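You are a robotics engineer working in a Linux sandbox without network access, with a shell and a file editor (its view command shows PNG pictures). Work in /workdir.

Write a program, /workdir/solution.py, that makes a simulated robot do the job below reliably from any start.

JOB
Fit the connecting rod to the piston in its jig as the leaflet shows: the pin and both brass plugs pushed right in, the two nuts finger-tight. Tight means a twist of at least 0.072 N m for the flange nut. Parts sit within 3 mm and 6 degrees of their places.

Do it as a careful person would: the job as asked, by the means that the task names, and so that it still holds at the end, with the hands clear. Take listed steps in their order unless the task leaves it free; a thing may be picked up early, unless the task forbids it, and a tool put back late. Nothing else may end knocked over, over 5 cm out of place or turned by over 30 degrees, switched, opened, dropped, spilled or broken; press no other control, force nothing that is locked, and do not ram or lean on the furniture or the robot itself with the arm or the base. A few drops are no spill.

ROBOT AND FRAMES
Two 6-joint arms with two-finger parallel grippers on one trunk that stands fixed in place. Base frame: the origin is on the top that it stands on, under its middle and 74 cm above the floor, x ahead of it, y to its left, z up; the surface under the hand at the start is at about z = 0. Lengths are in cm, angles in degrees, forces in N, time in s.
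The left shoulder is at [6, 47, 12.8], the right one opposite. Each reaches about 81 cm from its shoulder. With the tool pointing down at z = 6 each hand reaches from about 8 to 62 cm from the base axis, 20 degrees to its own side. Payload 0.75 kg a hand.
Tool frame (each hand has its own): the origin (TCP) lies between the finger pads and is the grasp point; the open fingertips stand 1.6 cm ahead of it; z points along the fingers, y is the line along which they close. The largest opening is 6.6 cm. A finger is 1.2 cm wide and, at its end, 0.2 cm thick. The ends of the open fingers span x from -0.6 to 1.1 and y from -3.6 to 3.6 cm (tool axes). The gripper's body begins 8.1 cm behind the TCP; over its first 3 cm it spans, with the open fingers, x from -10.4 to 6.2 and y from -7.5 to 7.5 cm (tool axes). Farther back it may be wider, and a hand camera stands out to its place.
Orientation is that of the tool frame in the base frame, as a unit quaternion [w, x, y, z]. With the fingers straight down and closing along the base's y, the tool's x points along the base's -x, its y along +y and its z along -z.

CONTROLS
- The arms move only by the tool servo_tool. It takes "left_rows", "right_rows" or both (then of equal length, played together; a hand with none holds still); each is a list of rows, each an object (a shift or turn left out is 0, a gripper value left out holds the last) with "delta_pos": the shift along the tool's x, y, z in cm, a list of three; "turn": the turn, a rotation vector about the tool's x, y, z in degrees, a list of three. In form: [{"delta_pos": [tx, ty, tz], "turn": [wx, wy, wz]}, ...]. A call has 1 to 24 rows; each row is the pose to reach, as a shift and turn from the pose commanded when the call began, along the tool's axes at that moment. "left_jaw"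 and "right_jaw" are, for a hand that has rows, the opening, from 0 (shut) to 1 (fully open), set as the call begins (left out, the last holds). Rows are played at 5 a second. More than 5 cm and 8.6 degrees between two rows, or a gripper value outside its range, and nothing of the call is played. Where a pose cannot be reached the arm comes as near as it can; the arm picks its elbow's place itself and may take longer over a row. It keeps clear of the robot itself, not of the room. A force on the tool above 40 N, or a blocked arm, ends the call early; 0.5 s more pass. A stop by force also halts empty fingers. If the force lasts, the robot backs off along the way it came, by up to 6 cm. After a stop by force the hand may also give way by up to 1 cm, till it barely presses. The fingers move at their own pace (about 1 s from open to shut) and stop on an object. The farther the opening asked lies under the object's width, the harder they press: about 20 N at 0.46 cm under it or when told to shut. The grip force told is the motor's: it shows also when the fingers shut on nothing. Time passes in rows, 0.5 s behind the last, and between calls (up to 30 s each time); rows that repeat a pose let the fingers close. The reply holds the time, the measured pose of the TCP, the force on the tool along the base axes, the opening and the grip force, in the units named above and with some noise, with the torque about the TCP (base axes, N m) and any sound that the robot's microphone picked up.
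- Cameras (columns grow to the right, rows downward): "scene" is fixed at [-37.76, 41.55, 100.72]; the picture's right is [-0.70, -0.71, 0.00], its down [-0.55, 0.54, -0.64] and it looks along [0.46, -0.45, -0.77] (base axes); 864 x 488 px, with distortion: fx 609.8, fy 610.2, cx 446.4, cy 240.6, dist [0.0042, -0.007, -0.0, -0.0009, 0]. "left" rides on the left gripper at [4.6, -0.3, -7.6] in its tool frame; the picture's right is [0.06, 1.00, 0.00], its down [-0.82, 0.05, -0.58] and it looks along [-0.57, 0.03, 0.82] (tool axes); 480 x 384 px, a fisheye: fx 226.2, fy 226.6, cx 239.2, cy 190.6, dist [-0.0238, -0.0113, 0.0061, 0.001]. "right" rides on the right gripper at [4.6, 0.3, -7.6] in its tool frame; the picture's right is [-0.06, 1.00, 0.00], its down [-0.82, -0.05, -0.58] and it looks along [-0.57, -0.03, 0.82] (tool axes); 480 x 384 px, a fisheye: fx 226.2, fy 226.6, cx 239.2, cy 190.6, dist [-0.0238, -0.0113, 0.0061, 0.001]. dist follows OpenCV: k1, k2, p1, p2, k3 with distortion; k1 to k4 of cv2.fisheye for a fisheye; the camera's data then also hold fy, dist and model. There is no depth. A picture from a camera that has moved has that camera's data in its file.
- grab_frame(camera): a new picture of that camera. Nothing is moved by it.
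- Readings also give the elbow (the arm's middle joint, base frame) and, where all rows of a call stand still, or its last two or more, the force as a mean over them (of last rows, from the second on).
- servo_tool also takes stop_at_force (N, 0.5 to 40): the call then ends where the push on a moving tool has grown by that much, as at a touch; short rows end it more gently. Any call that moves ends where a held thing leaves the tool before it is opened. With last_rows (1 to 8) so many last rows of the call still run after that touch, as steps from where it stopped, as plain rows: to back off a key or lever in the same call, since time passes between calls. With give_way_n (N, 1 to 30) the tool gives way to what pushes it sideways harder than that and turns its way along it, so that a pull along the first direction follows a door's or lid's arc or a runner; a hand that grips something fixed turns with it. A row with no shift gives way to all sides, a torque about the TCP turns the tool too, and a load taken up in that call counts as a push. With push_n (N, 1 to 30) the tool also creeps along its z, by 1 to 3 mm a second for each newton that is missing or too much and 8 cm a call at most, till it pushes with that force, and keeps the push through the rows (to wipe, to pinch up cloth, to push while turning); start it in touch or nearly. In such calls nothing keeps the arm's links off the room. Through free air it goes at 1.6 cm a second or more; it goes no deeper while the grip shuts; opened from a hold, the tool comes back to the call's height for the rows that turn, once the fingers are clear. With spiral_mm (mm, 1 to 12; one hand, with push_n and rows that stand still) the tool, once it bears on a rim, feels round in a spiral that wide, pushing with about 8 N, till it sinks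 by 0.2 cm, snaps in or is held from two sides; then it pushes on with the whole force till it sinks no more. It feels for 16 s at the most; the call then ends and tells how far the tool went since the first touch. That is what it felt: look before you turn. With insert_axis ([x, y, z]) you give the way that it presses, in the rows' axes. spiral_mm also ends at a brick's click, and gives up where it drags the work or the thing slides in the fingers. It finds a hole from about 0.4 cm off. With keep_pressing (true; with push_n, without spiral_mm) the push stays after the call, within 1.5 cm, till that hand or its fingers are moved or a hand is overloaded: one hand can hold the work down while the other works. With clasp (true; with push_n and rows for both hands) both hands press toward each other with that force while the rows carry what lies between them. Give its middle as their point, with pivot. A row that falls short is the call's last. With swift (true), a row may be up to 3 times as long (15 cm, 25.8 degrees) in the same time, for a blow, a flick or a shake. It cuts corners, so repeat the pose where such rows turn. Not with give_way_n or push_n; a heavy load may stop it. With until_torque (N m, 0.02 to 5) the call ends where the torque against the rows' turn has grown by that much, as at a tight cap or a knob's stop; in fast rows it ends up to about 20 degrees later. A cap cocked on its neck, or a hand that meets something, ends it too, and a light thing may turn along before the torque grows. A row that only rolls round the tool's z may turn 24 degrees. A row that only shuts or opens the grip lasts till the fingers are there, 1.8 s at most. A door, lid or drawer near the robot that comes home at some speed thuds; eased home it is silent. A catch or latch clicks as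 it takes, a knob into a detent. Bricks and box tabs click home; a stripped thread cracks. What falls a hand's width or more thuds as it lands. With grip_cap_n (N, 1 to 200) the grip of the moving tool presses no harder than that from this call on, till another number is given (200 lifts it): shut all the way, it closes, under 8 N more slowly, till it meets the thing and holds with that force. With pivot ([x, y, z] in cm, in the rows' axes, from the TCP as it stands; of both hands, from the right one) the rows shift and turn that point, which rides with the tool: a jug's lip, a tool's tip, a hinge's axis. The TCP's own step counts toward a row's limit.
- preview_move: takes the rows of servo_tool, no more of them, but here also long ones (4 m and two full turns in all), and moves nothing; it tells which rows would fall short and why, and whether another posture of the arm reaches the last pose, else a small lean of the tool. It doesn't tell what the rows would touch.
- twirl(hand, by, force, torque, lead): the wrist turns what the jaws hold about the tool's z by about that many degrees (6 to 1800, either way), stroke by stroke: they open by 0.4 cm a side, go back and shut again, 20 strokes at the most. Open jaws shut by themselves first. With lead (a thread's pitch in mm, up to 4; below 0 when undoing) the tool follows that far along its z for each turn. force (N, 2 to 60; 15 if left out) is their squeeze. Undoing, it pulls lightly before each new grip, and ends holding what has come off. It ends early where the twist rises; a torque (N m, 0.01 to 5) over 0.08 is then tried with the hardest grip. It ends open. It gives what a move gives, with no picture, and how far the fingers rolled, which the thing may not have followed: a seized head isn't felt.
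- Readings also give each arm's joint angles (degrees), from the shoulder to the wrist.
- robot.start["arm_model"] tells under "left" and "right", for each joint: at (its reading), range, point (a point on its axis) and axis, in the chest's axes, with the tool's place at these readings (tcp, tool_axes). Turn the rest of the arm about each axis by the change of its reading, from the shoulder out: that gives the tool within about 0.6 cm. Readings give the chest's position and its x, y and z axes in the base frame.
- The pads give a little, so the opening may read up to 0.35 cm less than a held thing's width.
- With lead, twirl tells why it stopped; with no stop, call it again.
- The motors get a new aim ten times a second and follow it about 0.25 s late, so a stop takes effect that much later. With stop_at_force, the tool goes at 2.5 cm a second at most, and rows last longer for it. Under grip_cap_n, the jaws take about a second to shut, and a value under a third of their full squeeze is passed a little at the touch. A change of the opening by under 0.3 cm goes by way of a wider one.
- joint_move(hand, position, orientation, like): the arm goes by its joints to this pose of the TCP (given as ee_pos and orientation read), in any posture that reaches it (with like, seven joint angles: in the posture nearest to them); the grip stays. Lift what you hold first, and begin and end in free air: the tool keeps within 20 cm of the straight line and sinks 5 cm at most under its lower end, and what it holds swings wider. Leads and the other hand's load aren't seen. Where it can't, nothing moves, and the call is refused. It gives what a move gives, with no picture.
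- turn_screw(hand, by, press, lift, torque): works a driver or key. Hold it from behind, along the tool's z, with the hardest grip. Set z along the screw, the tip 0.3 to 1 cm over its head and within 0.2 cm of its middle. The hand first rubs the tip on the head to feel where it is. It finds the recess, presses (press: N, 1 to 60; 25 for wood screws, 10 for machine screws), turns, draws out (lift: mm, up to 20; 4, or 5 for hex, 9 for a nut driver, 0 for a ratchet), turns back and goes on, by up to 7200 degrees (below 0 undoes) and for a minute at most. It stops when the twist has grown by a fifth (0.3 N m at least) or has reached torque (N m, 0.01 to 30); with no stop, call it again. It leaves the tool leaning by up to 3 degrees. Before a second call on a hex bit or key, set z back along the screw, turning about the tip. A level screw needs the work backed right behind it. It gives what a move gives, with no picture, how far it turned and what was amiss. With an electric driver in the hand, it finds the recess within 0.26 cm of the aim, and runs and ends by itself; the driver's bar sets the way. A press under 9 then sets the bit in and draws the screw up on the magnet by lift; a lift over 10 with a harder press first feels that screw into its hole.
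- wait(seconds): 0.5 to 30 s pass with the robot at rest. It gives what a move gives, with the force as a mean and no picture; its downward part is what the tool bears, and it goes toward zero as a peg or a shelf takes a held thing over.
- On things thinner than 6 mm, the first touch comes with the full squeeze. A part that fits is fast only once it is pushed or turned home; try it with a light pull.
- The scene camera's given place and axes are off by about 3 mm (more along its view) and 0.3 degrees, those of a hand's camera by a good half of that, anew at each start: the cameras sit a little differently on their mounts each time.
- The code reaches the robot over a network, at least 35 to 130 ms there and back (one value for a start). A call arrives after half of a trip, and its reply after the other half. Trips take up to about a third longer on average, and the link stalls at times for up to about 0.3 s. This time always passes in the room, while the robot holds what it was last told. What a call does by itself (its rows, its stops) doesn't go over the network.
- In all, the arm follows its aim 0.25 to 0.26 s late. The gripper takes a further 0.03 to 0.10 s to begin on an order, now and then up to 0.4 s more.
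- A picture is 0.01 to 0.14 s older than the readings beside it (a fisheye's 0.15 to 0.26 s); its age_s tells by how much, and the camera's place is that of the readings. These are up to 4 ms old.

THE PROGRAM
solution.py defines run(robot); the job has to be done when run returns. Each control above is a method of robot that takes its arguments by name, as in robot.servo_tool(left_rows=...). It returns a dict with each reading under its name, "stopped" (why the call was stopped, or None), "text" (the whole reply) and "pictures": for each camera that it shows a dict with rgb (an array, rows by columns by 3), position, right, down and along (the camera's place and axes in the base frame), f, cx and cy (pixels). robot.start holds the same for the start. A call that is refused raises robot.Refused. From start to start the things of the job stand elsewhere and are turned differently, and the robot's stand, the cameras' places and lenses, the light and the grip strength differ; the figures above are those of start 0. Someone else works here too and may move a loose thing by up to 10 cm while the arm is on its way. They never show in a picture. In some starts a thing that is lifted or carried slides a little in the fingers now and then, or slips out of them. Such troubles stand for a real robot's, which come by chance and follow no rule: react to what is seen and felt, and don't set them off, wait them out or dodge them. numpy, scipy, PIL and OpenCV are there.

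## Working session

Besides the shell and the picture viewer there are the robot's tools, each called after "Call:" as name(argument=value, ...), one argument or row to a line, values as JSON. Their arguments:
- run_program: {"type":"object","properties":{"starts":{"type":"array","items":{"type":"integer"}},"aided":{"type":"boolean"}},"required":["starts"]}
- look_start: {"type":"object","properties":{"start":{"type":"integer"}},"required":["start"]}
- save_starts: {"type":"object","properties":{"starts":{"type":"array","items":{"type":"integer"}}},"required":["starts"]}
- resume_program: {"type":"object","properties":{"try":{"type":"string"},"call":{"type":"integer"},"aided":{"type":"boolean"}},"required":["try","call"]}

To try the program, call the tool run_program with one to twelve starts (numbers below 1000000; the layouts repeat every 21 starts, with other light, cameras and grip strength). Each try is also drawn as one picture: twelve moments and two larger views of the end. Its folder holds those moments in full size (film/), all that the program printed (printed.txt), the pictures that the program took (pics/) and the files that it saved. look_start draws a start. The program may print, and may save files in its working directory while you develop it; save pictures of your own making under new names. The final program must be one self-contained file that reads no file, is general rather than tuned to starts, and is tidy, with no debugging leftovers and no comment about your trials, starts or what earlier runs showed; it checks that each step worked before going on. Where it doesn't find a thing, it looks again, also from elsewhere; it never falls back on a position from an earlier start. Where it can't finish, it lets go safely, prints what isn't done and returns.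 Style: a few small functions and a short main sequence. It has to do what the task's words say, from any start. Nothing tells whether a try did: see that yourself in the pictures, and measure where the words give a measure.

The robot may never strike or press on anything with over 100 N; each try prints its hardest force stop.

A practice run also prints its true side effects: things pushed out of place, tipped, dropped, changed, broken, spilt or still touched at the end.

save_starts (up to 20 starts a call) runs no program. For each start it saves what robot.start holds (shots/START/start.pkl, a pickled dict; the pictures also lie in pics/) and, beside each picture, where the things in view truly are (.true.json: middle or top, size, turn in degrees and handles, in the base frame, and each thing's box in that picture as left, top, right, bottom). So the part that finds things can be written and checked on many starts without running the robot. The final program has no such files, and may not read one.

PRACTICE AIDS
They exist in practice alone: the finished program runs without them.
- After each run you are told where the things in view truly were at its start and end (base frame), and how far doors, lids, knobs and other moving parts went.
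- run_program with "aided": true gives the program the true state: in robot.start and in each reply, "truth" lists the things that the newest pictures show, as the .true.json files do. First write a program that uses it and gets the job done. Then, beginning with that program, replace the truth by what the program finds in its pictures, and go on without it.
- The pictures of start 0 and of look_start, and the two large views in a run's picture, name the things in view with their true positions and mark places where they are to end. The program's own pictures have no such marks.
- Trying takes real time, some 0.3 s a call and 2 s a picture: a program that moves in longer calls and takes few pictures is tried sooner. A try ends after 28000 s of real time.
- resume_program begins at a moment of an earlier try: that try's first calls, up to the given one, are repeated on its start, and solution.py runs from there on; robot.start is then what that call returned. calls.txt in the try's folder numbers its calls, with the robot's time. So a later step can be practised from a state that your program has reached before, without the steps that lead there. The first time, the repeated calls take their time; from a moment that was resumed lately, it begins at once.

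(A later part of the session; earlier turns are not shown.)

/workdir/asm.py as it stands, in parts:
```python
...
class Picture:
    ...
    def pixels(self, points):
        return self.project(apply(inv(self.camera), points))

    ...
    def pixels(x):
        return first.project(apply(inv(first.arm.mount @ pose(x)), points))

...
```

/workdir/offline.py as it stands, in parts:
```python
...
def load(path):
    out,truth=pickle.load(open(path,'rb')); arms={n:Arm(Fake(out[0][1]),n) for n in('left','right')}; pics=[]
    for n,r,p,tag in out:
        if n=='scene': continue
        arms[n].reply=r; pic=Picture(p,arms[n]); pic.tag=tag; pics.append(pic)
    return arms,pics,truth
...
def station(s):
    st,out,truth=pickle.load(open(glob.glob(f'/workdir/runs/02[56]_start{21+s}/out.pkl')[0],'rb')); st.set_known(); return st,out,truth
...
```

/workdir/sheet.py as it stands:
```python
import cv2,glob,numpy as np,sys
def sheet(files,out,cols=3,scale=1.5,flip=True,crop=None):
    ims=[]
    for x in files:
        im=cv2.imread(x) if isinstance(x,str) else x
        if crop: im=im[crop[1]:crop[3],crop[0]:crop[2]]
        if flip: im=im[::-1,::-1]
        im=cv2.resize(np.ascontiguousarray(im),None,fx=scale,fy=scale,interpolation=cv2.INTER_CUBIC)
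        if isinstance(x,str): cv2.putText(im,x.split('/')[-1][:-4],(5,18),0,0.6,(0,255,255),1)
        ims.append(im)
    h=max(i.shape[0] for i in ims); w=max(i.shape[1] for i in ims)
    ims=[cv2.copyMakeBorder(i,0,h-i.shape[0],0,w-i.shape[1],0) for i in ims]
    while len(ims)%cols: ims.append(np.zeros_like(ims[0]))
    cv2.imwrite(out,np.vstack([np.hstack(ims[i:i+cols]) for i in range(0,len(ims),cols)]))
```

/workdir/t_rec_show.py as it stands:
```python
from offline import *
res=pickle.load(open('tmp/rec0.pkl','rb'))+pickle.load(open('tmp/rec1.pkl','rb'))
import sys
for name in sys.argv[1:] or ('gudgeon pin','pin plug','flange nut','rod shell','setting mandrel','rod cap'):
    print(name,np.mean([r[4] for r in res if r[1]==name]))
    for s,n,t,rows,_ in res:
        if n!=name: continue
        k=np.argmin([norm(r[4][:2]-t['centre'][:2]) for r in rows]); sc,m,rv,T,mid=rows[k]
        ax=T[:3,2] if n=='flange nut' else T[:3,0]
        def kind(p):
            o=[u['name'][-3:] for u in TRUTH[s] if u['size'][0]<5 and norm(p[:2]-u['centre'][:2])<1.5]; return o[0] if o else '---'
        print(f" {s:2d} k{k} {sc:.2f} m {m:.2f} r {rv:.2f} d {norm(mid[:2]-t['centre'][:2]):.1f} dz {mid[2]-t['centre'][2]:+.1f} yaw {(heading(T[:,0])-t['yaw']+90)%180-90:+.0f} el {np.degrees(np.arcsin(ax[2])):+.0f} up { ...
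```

```bash
cd /workdir && python t_rec_show.py 'flange nut' | cut -d'|' -f1 | awk '{printf "%s  ", $0} NR%2==1{print ""}'; cat > t1.py <<'EOF'
from offline import *
res=pickle.load(open('tmp/rec0.pkl','rb'))+pickle.load(open('tmp/rec1.pkl','rb')); ims=[]
def crop(p,c,h=22):
    u,v=p.pixels(c); return cv2.resize(cv2.getRectSubPix(p.rgb[:,:,::-1].copy(),(2*h,2*h),(float(u),float(v))),(132,132),interpolation=cv2.INTER_CUBIC)[::-1,::-1].copy()
for s in (1,12,14,13,5,7):
    st,out,_=station(s); R=[r for r in res if r[0]==s]; row=[]
    for (name,t,pics),r in zip(out[1:],R):
        if name in('pin plug','flange nut'):
            row+=[crop(p,r[3][0][4]) for p in pics[:2]]
    for (name,t,pics),r in zip(out[1:],R):
        if name=='gudgeon pin': row+=[crop(p,np.array(t['centre']),50) for p in pics[:2]]+[crop(p,r[3][1][4],50) for p in pics[:2]]
    ims+=row+[row[0]*0]*(12-len(row))
sheet(ims,'tmp/a.png',12,1,False)
EOF
python t1.py
```

```text
flange nut 8.325616302399999  
  0 k2 0.08 m 0.40 r 0.00 d 0.3 dz -0.0 yaw +28 el +90 up 0/0     0 k2 0.09 m 0.42 r 0.00 d 0.1 dz -0.0 yaw -31 el +90 up 0/0   
  2 k0 0.49 m 0.39 r 0.20 d 0.3 dz +0.1 yaw -33 el +90 up 0/0     2 k1 0.10 m 0.40 r 0.00 d 0.2 dz +0.1 yaw +29 el +90 up 0/0   
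  4 k2 0.10 m 0.38 r 0.00 d 0.5 dz +0.0 yaw +28 el +90 up 0/0     4 k1 0.17 m 0.37 r 0.30 d 0.7 dz -0.0 yaw +32 el +90 up 0/0   
  6 k1 0.50 m 0.35 r 0.25 d 0.4 dz +0.0 yaw -88 el +90 up 0/0     6 k0 0.52 m 0.40 r 0.27 d 0.4 dz +0.1 yaw -28 el +90 up 0/0   
  8 k0 0.50 m 0.38 r 0.26 d 0.6 dz +0.0 yaw -34 el +90 up 0/0     8 k0 0.58 m 0.40 r 0.27 d 0.6 dz +0.0 yaw +90 el +90 up 0/0   
 10 k0 0.46 m 0.37 r 0.25 d 0.1 dz +0.0 yaw +31 el +90 up 0/0    10 k0 0.46 m 0.40 r 0.27 d 0.2 dz +0.1 yaw +32 el +90 up 0/0   
 12 k2 0.09 m 0.39 r 0.00 d 0.3 dz -0.0 yaw -33 el +90 up 0/0    12 k0 0.55 m 0.36 r 0.25 d 0.3 dz -0.1 yaw -89 el +90 up 0/0   
 14 k1 0.15 m 0.36 r 0.25 d 0.5 dz +0.1 yaw -25 el +90 up 0/0    14 k0 0.51 m 0.39 r 0.28 d 0.7 dz +0.0 yaw -24 el -90 up 180/180   
 16 k0 0.48 m 0.39 r 0.28 d 0.2 dz -0.0 yaw -89 el +90 up 0/0    16 k0 0.47 m 0.40 r 0.25 d 0.2 dz -0.0 yaw -29 el +90 up 0/0   
 18 k0 0.56 m 0.41 r 0.24 d 4.1 dz +0.0 yaw -82 el +90 up 0/0    18 k1 0.51 m 0.39 r 0.25 d 0.7 dz +0.0 yaw -29 el +90 up 0/0   
  1 k0 0.53 m 0.39 r 0.20 d 0.2 dz +0.0 yaw +32 el +90 up 0/0     1 k0 0.60 m 0.39 r 0.26 d 0.3 dz +0.0 yaw +32 el +90 up 0/0   
  3 k0 0.48 m 0.38 r 0.19 d 0.5 dz +0.0 yaw -29 el +90 up 0/0     3 k0 0.53 m 0.34 r 0.25 d 0.4 dz -0.1 yaw +30 el +90 up 0/0   
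  5 k1 0.46 m 0.38 r 0.27 d 0.5 dz -0.1 yaw +29 el +90 up 0/0     5 k0 0.53 m 0.40 r 0.31 d 0.4 dz -0.1 yaw +32 el +90 up 0/0   
  7 k0 0.54 m 0.41 r 0.28 d 0.4 dz +0.0 yaw -85 el +90 up 0/0     7 k2 0.18 m 0.38 r 0.27 d 0.3 dz +0.0 yaw +32 el +90 up 0/0   
  9 k0 0.55 m 0.37 r 0.26 d 0.4 dz -0.0 yaw +30 el +90 up 0/0     9 k0 0.45 m 0.37 r 0.26 d 0.4 dz -0.0 yaw -30 el +90 up 0/0   
 11 k2 0.08 m 0.39 r 0.00 d 0.7 dz +0.0 yaw +29 el +90 up 0/0    11 k0 0.48 m 0.42 r 0.27 d 0.6 dz -0.0 yaw -89 el +90 up 0/0   
 13 k0 0.49 m 0.40 r 0.20 d 0.7 dz -0.0 yaw -90 el +90 up 0/0    13 k0 0.48 m 0.35 r 0.25 d 0.7 dz +0.0 yaw -27 el +90 up 0/0   
 15 k2 0.08 m 0.37 r 0.00 d 0.1 dz +0.1 yaw -87 el +90 up 0/0    15 k1 0.16 m 0.36 r 0.23 d 0.1 dz +0.0 yaw +31 el +90 up 0/0   
 17 k1 0.49 m 0.41 r 0.29 d 0.7 dz -0.0 yaw +29 el +90 up 0/0    17 k2 0.17 m 0.43 r 0.29 d 0.7 dz +0.0 yaw +30 el +90 up 0/0   
 19 k0 0.49 m 0.33 r 0.25 d 0.4 dz -0.0 yaw -89 el +90 up 0/0    19 k2 0.13 m 0.41 r 0.26 d 0.4 dz +0.0 yaw +90 el +90 up 0/0   
```

View /workdir/tmp/a.png

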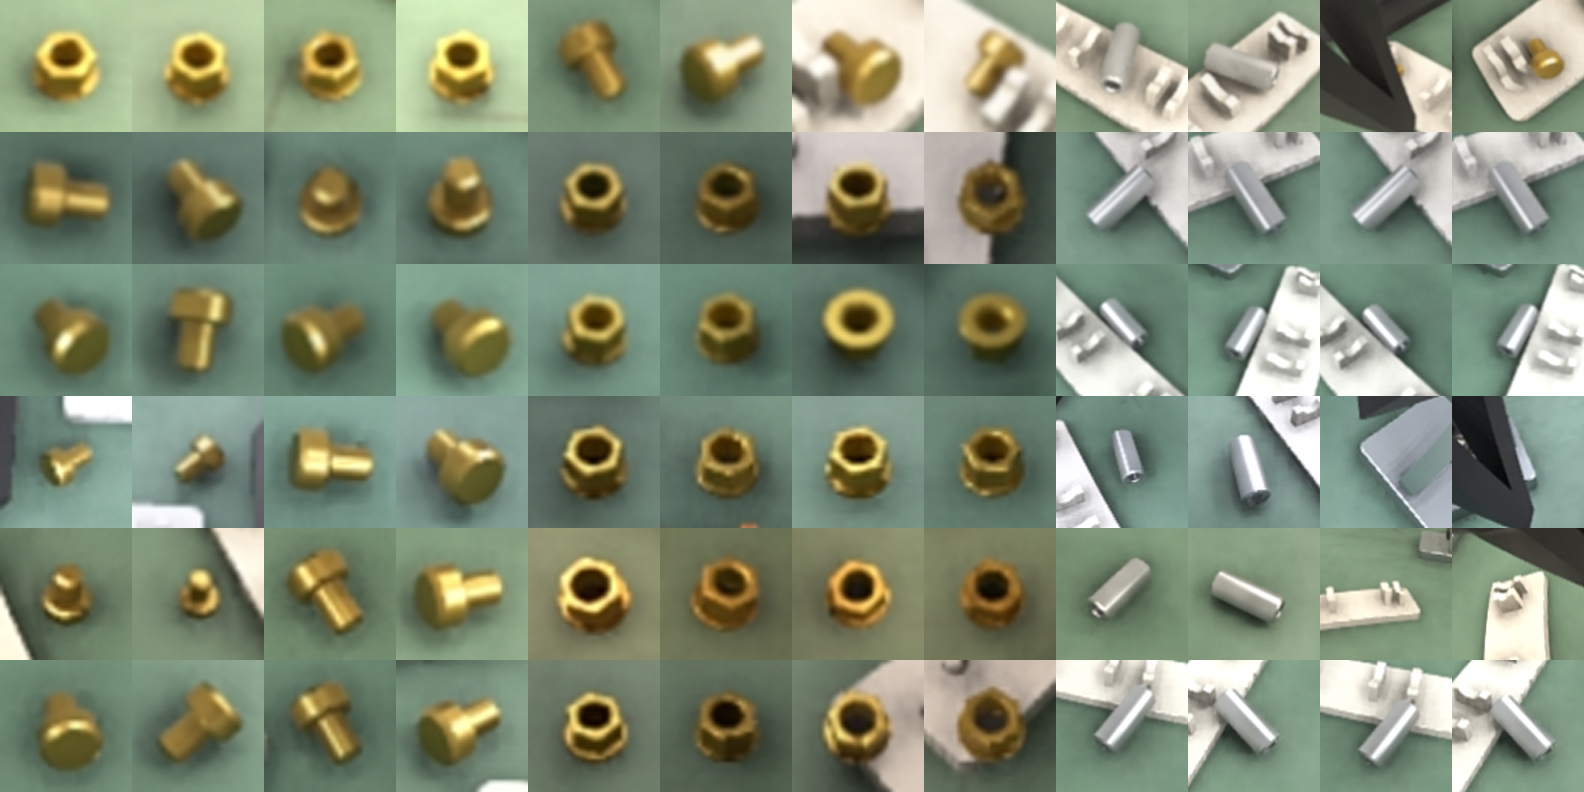

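```bash
cd /workdir && cat build.py && cat src/a_geometry.py src/b_shapes.py src/c_pictures.py
```

```text
import glob
src=''.join(open(f).read() for f in sorted(glob.glob('/workdir/src/[a-z]_*.py')))
open('/workdir/asm.py','w').write(src.rstrip()+'\n')
print(len(src.splitlines()),'lines')
"""Fit a connecting rod to a piston in its jig. Lengths are in cm, angles in degrees."""
from contextlib import suppress
from dataclasses import dataclass
from functools import lru_cache
from itertools import product
from operator import itemgetter

import cv2
import numpy as np
from numpy.linalg import inv, norm
from scipy.optimize import least_squares
from scipy.spatial.transform import Rotation

cv2.setNumThreads(1)
RANK = itemgetter(0)


def note(*words):
    pass


class Trouble(Exception):
    """A step did not go as planned."""


# ---------------------------------------------------------------- poses

def axis_turn(axis, angle):
    c, s = np.cos(np.radians(angle)), np.sin(np.radians(angle))
    j, k = (axis + 1) % 3, (axis + 2) % 3
    T = np.eye(4)
    T[j, j], T[k, k], T[k, j], T[j, k] = c, c, s, -s
    return T


def Rx(angle):
    return axis_turn(0, angle)


def Ry(angle):
    return axis_turn(1, angle)


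def Rz(angle):
    return axis_turn(2, angle)


def at(x=0.0, y=0.0, z=0.0):
    return np.array([[1.0, 0, 0, x], [0, 1, 0, y], [0, 0, 1, z], [0, 0, 0, 1]])


def pose(six):
    """The pose given by a shift and a rotation vector."""
    T = at(*six[:3])
    T[:3, :3] = cv2.Rodrigues(np.radians(np.asarray(six[3:], float)))[0]
    return T


def six(T):
    return np.r_[T[:3, 3], np.degrees(Rotation.from_matrix(T[:3, :3]).as_rotvec())]


def apply(T, points):
    return np.asarray(points, float) @ T[:3, :3].T + T[:3, 3]


def unit(v):
    return v / (norm(v, axis=-1, keepdims=True) + 1e-12)


def heading(v):
    return np.degrees(np.arctan2(v[1], v[0]))


def line(start, end, step=3.0):
    """Poses along the straight way from start to end."""
    d = six(inv(start) @ end)
    count = int(max(norm(d[:3]) / step, norm(d[3:]) / 7)) + 1
    return [start @ pose(d * (i + 1) / count) for i in range(count)]


DOWN = Ry(180)


# ---------------------------------------------------------------- shapes of the things

def loft(loops, ends=True):
    """Triangles through closed loops, counter-clockwise about the way they advance."""
    loops = np.asarray(loops, float)
    k, m, _ = loops.shape
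    corners = np.vstack([loops.reshape(-1, 3), loops[0].mean(0), loops[-1].mean(0)])
    faces = []
    for a in range(m):
        b = (a + 1) % m
        for i in range(0, (k - 1) * m, m):
            faces += [(i + a, i + b, i + m + b), (i + a, i + m + b, i + m + a)]
        if ends:
            faces += [(k * m, b, a), (k * m + 1, k * m - m + a, k * m - m + b)]
    return corners[np.array(faces)]


def circle(radius, z=0.0, sides=24):
    a = np.arange(sides) * 2 * np.pi / sides
    return np.c_[radius * np.cos(a), radius * np.sin(a), np.full(sides, z)]


def lathe(profile, sides=24, ends=True):
    return loft([circle(r, z, sides) for r, z in profile], ends)


def tube(inner, outer, z0, z1):
    return lathe([(inner, z0), (outer, z0), (outer, z1), (inner, z1), (inner, z0)], ends=False)


def prism(outline, z0, z1):
    return loft([np.c_[outline, np.full(len(outline), z)] for z in (z0, z1)])


def taper(*levels):
    """A solid through rectangles, each given as (x0, x1, y0, y1, z)."""
    return loft([[(a, c, z), (b, c, z), (b, d, z), (a, d, z)] for a, b, c, d, z in levels])


def box(x0, x1, y0, y1, z0, z1):
    return taper((x0, x1, y0, y1, z0), (x0, x1, y0, y1, z1))


def plate(half_x, half_y, height, corner=0.6):
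    a = np.radians([q * 90 + k * 22.5 for q in range(4) for k in range(5)])
    centres = np.repeat([(1, 1), (-1, 1), (-1, -1), (1, -1)], 5, 0) * [half_x - corner, half_y - corner]
    return prism(centres + corner * np.c_[np.cos(a), np.sin(a)], 0, height)


def arc(inner, outer, z0, z1, start, end):
    section = [(inner, 0, z0), (inner, 0, z1), (outer, 0, z1), (outer, 0, z0)]
    return loft([apply(Rz(a), section) for a in np.linspace(start, end, 13)])


def saddle(half, ys, lows, highs):
    return loft([[(-half, y, a), (-half, y, b), (half, y, b), (half, y, a)] for y, a, b in zip(ys, lows, highs)])


def moved(T, solids):
    return [apply(T, solid) for solid in solids]


def paired(*solids):
    return [*solids, *moved(Rz(180), solids)]


def posts(foot, top):
    """Two posts with the pockets that take the ears of the rod."""
    return paired(box(-0.7, 0.7, 3.16, 4.3, foot, top - 2), box(-1.49, 1.49, 3.07, 4.31, top - 2, top - 1.2),
                  box(-1.49, 1.49, 3.55, 4.31, top - 1.2, top), box(1.25, 1.49, 3.07, 3.55, top - 1.2, top),
                  box(-1.49, -1.25, 3.07, 3.55, top - 1.2, top))


class Shape:
    """Solids, with sample points on the edges that a picture may show."""

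    def __init__(self, solids, step=0.25):
        self.solids, self.faces = solids, np.vstack(solids)
        rows = []
        for solid in solids:
            normals = unit(np.cross(solid[:, 1] - solid[:, 0], solid[:, 2] - solid[:, 0]))
            unpaired = {}
            for face, normal in zip(solid.round(5), normals):
                for a, b in zip(face, np.roll(face, -1, 0)):
                    other = unpaired.pop((*b, *a), None)
                    if other is None:
                        unpaired[(*a, *b)] = normal
                    elif normal @ other < 0.9995:
                        n = int(norm(b - a) / step) + 1
                        rows += [(a + (b - a) * (i + 0.5) / n, (b - a) / n, normal, other) for i in range(n)]
        self.points, self.along, self.left, self.right = np.moveaxis(np.array(rows), 1, 0)
        self.sharp = (self.left * self.right).sum(1) < 0.75


def jig_solids():
    """The jig with the piston: x runs along the pin, the origin is on the bench."""
    y = np.linspace(-1.4, 1.4, 5)
    boss = prism([*zip(np.sqrt(2.9 ** 2 - y * y), y), (1.04, 1.4), (1.04, -1.4)], 5.8, 8.7)
    bolts = [apply(at(5.5, side), lathe([(0.69, 1), (0.69, 1.69)], 12)) for side in (5.5, -5.5)]
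    return [plate(6.6, 6.6, 1), lathe([(3.39, 1), (3.39, 5.8)], 32), *posts(1, 16.3),
            *paired(boss, arc(2.55, 2.9, 5.8, 9.4, 28.9, 151.1), *bolts)]


def rod_solids():
    """The origin is the centre of the big end, the studs point along z."""
    a = np.linspace(np.pi, 0, 13)
    big_end = saddle(0.95, [-3.5, *1.55 * np.cos(a), 3.5], np.full(15, -2.1), [0, *-1.55 * np.sin(a), 0])
    shank = taper(*[(-0.45, 0.45, -w, w, z) for w, z in ((0.57, -9), (0.73, -3.7), (1.35, -2.1))])
    return [big_end, shank, apply(at(z=-10) @ Ry(90), tube(0.81, 1.23, -0.83, 0.83)),
            *paired(apply(at(y=2.55), lathe([(0.35, 0), (0.35, 3.3)], 16)))]


def cap_solids():
    a = np.linspace(np.pi, 0, 13)
    y = np.r_[-1.82, 1.45 * np.cos(a), 1.82]
    return [saddle(0.85, y, np.r_[0, 1.45 * np.sin(a), 0], 2.27 - 0.09 * y * y),
            *paired(box(-0.92, 0.92, 1.82, 3.5, 0, 2.25), apply(at(y=2.55), lathe([(0.46, -0.01), (0.46, 2.26)], 12)))]


def finger_solids(gap):
    return paired(apply(at(y=gap / 2), taper((-1.5, 1.5, 0, 3.4, -7.3), (-2.9, 2.7, 0.5, 3.1, -5.3),
                                             (-2.17, 1.92, 0.4, 2.63, -4), (-0.17, 0.8, 0, 0.22, 1.6))))


JIG = Shape(jig_solids(), 0.4)
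HOLDER = Shape(moved(at(z=-13), [plate(4.5, 4.8, 1.12), *posts(1.12, 12.1)]), 0.35)


# ---------------------------------------------------------------- pictures

SWEEP = 32


class Picture:
    """A hand camera's picture. Its place follows the arm's calibration as that improves."""

    def __init__(self, data, arm):
        self.rgb, self.arm, self.joints, self.gap = data["rgb"], arm, arm.joints, arm.gap
        self.focal, self.centre = np.array([data["f"], data["fy"]]), np.array([data["cx"], data["cy"]])
        self.lens = [*data["dist"][::-1], 1]

    @property
    def tool(self):
        return self.arm.tool_at(self.joints)

    @property
    def camera(self):
        return self.tool @ self.arm.mount

    def project(self, X):
        """The pixels of points given in the camera's frame."""
        r = np.hypot(X[..., :1], X[..., 1:2]) + 1e-9
        angle = np.arctan2(r, X[..., 2:])
        return self.centre + self.focal * X[..., :2] * angle * np.polyval(self.lens, angle ** 2) / r

    def pixels(self, points):
        return self.project(apply(inv(self.camera), points))

    def inside(self, pixels):
        return (abs(pixels - self.centre) < [232, 184]).all(-1) & (norm(pixels - self.centre, axis=-1) < 232)

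    def outline(self, shape, T, others=()):
        """The visible edge points of a shape at T: their indices, pixels, normals and lengths."""
        to_camera = inv(self.camera)
        X, eye = apply(to_camera @ T, shape.points), (inv(T) @ self.camera)[:3, 3] - shape.points
        left, right, pixels = (shape.left * eye).sum(1) > 0, (shape.right * eye).sum(1) > 0, self.project(X)
        i = np.flatnonzero(((left != right) | (left & shape.sharp)) & self.inside(pixels))
        screens = [apply(to_camera @ T, shape.faces), *moved(inv(self.arm.mount), finger_solids(self.gap)),
                   *moved(to_camera, others)]
        i = i[~hidden(X[i], np.vstack(screens))]
        step = 100 * (self.project(X[i] + 0.01 * shape.along[i] @ (to_camera @ T)[:3, :3].T) - pixels[i])
        return i, pixels[i], unit(step)[:, ::-1] * [-1, 1], np.minimum(norm(step, axis=1), 4)

    def silhouette(self, shape, T):
        mask = np.zeros(self.rgb.shape[:2], np.uint8)
        for corners in np.round(16 * self.pixels(apply(T, shape.faces))).astype(np.int32):
            cv2.fillConvexPoly(mask, corners, 1, shift=4)
        return mask

    @lru_cache(maxsize=4)
    def tones(self):
        """Redness, blueness and brightness against those of the green bench; NaN where the fingers are."""
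        clear = cv2.circle(np.zeros(self.rgb.shape[:2], np.uint8), self.centre.astype(int), 226, 1, -1)
        for solid in moved(inv(self.arm.mount), finger_solids(self.gap)):
            rim = np.linspace(solid, np.roll(solid, 1, 1), 5).reshape(-1, 3)
            cv2.fillConvexPoly(clear, cv2.convexHull(self.project(rim).astype(np.int32)), 0)
        red, green, blue = cv2.split(np.log(cv2.GaussianBlur(self.rgb.astype(np.float32), (0, 0), 0.7) + 4))
        tones = np.dstack([red - green, blue - green, green])
        tones[cv2.erode(clear, np.ones((3, 3))) == 0] = np.nan
        bench = tones[(tones[..., 0] + tones[..., 1] < -0.2) & (green > 3.7)]
        return tones - np.median(bench, 0) if len(bench) else tones

    def sample(self, image, points):
        """The values of an image of this picture's size at rows of points."""
        return cv2.remap(image, np.float32(self.pixels(points)), None, cv2.INTER_NEAREST, borderValue=[np.nan] * 3)

    @lru_cache(maxsize=4)
    def gradients(self):
        smooth = cv2.GaussianBlur(self.rgb.astype(np.float32), (0, 0), 0.6)
        return cv2.Sobel(smooth, -1, 1, 0, scale=1 / 8), cv2.Sobel(smooth, -1, 0, 1, scale=1 / 8)

    def edges_near(self, pixels, normals, reach):
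        """The nearest strong edge along each normal, and the trust in it (0 to 1)."""
        offsets = np.arange(-reach - 0.5, reach + 0.6, 0.5)
        spots = (pixels[:, None] + offsets[:, None] * normals[:, None]).astype(np.float32)
        gx, gy = (cv2.remap(g, spots, None, cv2.INTER_CUBIC) for g in self.gradients())
        nx, ny = normals.T[:, :, None, None]
        g = np.maximum(norm(gx * nx + gy * ny, axis=2) - 0.7 * norm(gy * nx - gx * ny, axis=2), 0)
        peak = (g[:, 1:-1] > g[:, :-2]) & (g[:, 1:-1] >= g[:, 2:]) & (g[:, 1:-1] > 1.5)
        j = (peak * np.sqrt(g[:, 1:-1]) * np.exp(-(offsets[1:-1] / reach) ** 2)).argmax(1)
        rows = np.arange(len(j))
        a, b, c, found = g[rows, j], g[rows, j + 1], g[rows, j + 2], peak[rows, j]
        shift = offsets[j + 1] + found * 0.25 * (a - c) / np.minimum(a - 2 * b + c, -1e-6)
        return pixels + shift[:, None] * normals, found * b / (b + 5)

    @lru_cache(maxsize=3)
    def edge_fields(self):
        """The strength of edges (0 to 1) across each of eight directions."""
        gx, gy = self.gradients()
        strengths = [np.maximum(norm(gx * c + gy * s, axis=2) - norm(gy * c - gx * s, axis=2), 0)
                     for c, s, _ in np.float32(circle(1, sides=16)[:8])]
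        return [np.pad(cv2.GaussianBlur(g / (g + 5), (0, 0), 1), SWEEP) for g in strengths]

    def votes(self, shape, T, shifts):
        """How much of a shape's outline meets edges after each of some shifts, and how long that outline is."""
        _, pixels, normals, lengths = self.outline(shape, T)
        directions = np.round(np.arctan2(normals[:, 1], normals[:, 0]) * 8 / np.pi).astype(int) % 8
        fields, size = self.edge_fields(), 2 * SWEEP + 1
        votes = np.zeros((size, size), np.float32)
        for k, (u, v), length in zip(directions, pixels.round().astype(int), np.float32(lengths)):
            votes += length * fields[k][v:v + size, u:u + size]
        middle = apply(T, shape.points.mean(0))
        u, v = np.clip(self.pixels(middle + shifts) - self.pixels(middle), -SWEEP, SWEEP).round().astype(int).T
        return votes[v + SWEEP, u + SWEEP], lengths.sum()


def hidden(X, faces):
    """Which points lie behind a triangle, all in a camera's frame."""
    a, b, c = np.moveaxis(faces, 1, 0)
    normal = np.cross(b - a, c - a)
    depth = (normal * a).sum(1)
    a, b, c, normal, depth = (v[depth < -1e-9] for v in (a, b, c, normal, depth))
    X = X - 0.06 * unit(X)
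    return ((X @ np.cross(a, b).T <= 0) & (X @ np.cross(b, c).T <= 0) & (X @ np.cross(c, a).T <= 0)
            & (X @ normal.T < depth)).any(1)


def search(pictures, shape, poses, shifts):
    """Each pose, shifted to where the shape's outline best meets the pictures' edges; the best come first."""
    results = []
    for T in poses:
        votes, lengths = zip(*[picture.votes(shape, T, shifts) for picture in pictures])
        scores = sum(votes) / (sum(lengths) + 30)
        results.append((scores.max(), at(*shifts[scores.argmax()]) @ T))
    return [T for _, T in sorted(results, key=RANK, reverse=True)]


def robust_step(residuals, x, spread, scale):
    """Refine x against pixel residuals and a prior about zero; also gives the information on x."""
    r = residuals(x)
    J = np.array([residuals(x + d) - r for d in 1e-4 * np.eye(len(x))]).T / 1e-4
    prior, step = np.diag(1 / np.square(spread)), np.zeros(len(x))
    for _ in range(6):
        weighted = J.T / (1 + ((r + J @ step) / scale) ** 2)
        step = -np.linalg.solve(weighted @ J + prior, weighted @ r + prior @ x)
    return x + step, weighted @ J


def fit(pictures, shape, T, spread, reaches=(6, 4, 3, 2, 2), others=(), axes=None):
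    """Lay a shape's outline on the pictures' edges, starting at T and free by spread along its own or given axes.

    Gives the pose, how well the outline is borne out (0 to 1) and the information on the pose.
    """
    frame = T.copy()
    frame[:3, :3] = (T if axes is None else axes)[:3, :3]
    rest = inv(frame) @ T
    x, score, information = np.zeros(6), 0, np.zeros((6, 6))
    for reach in reaches:
        matches, support, total = [], 0, 30
        for picture in pictures:
            i, pixels, normals, lengths = picture.outline(shape, frame @ pose(x) @ rest, others)
            if len(i):
                found, trust = picture.edges_near(pixels, normals, reach)
                weights = normals * np.sqrt(lengths * trust / 2)[:, None]
                matches.append((picture, inv(picture.camera) @ frame, apply(rest, shape.points[i]), found, weights))
                support += lengths * trust @ np.exp(-((found - pixels) ** 2).sum(1) / 1.5)
                total += lengths.sum()
        if not matches:
            break
        score = support / total
        x, information = robust_step(lambda x: np.concatenate([
            ((picture.project(apply(seen @ pose(x), points)) - found) * weights).sum(1)
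            for picture, seen, points, found, weights in matches]), x, spread, reach / 5)
    return frame @ pose(x) @ rest, score, information


def find_mount(pictures):
    """Where the camera really sits on the hand, from the outline of the open fingers."""
    first = pictures[0]
    corners = np.array([[-2.17, 0.55, -4], [-0.17, 0, 1.6], [0.8, 0, 1.6], [0.8, 0.22, 1.6], [1.92, 2.63, -4]])
    corners[:, 1] += np.mean([picture.gap for picture in pictures]) / 2
    runs = [(0, np.linspace(0.02, 0.95, 24)), (1, np.linspace(0.15, 0.85, 10)), (3, np.linspace(0.03, 0.6, 16))]
    points = np.array([[corners[i] + (corners[i + 1] - corners[i]) * (t + dt) for i, ts in runs for t in ts]
                       for dt in (0, 0.001)])
    points = np.concatenate([points, points * [1, -1, 1]], 1)

    def pixels(x):
        return first.project(apply(inv(first.arm.mount @ pose(x)), points))

    x = np.zeros(6)
    for reach in (12, 8, 6, 4, 3, 2, 2):
        here, ahead = pixels(x)
        normals = unit(ahead - here)[:, ::-1] * [-1, 1]
        found, trust = map(np.array, zip(*[picture.edges_near(here, normals, reach) for picture in pictures]))
        weights = np.sqrt(trust / len(pictures))
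        x, _ = robust_step(lambda x: (weights * ((pixels(x)[0] - found) * normals).sum(-1)).ravel(),
                           x, [0.15] * 3 + [0.2] * 3, reach / 4)
    return first.arm.mount @ pose(x)
```

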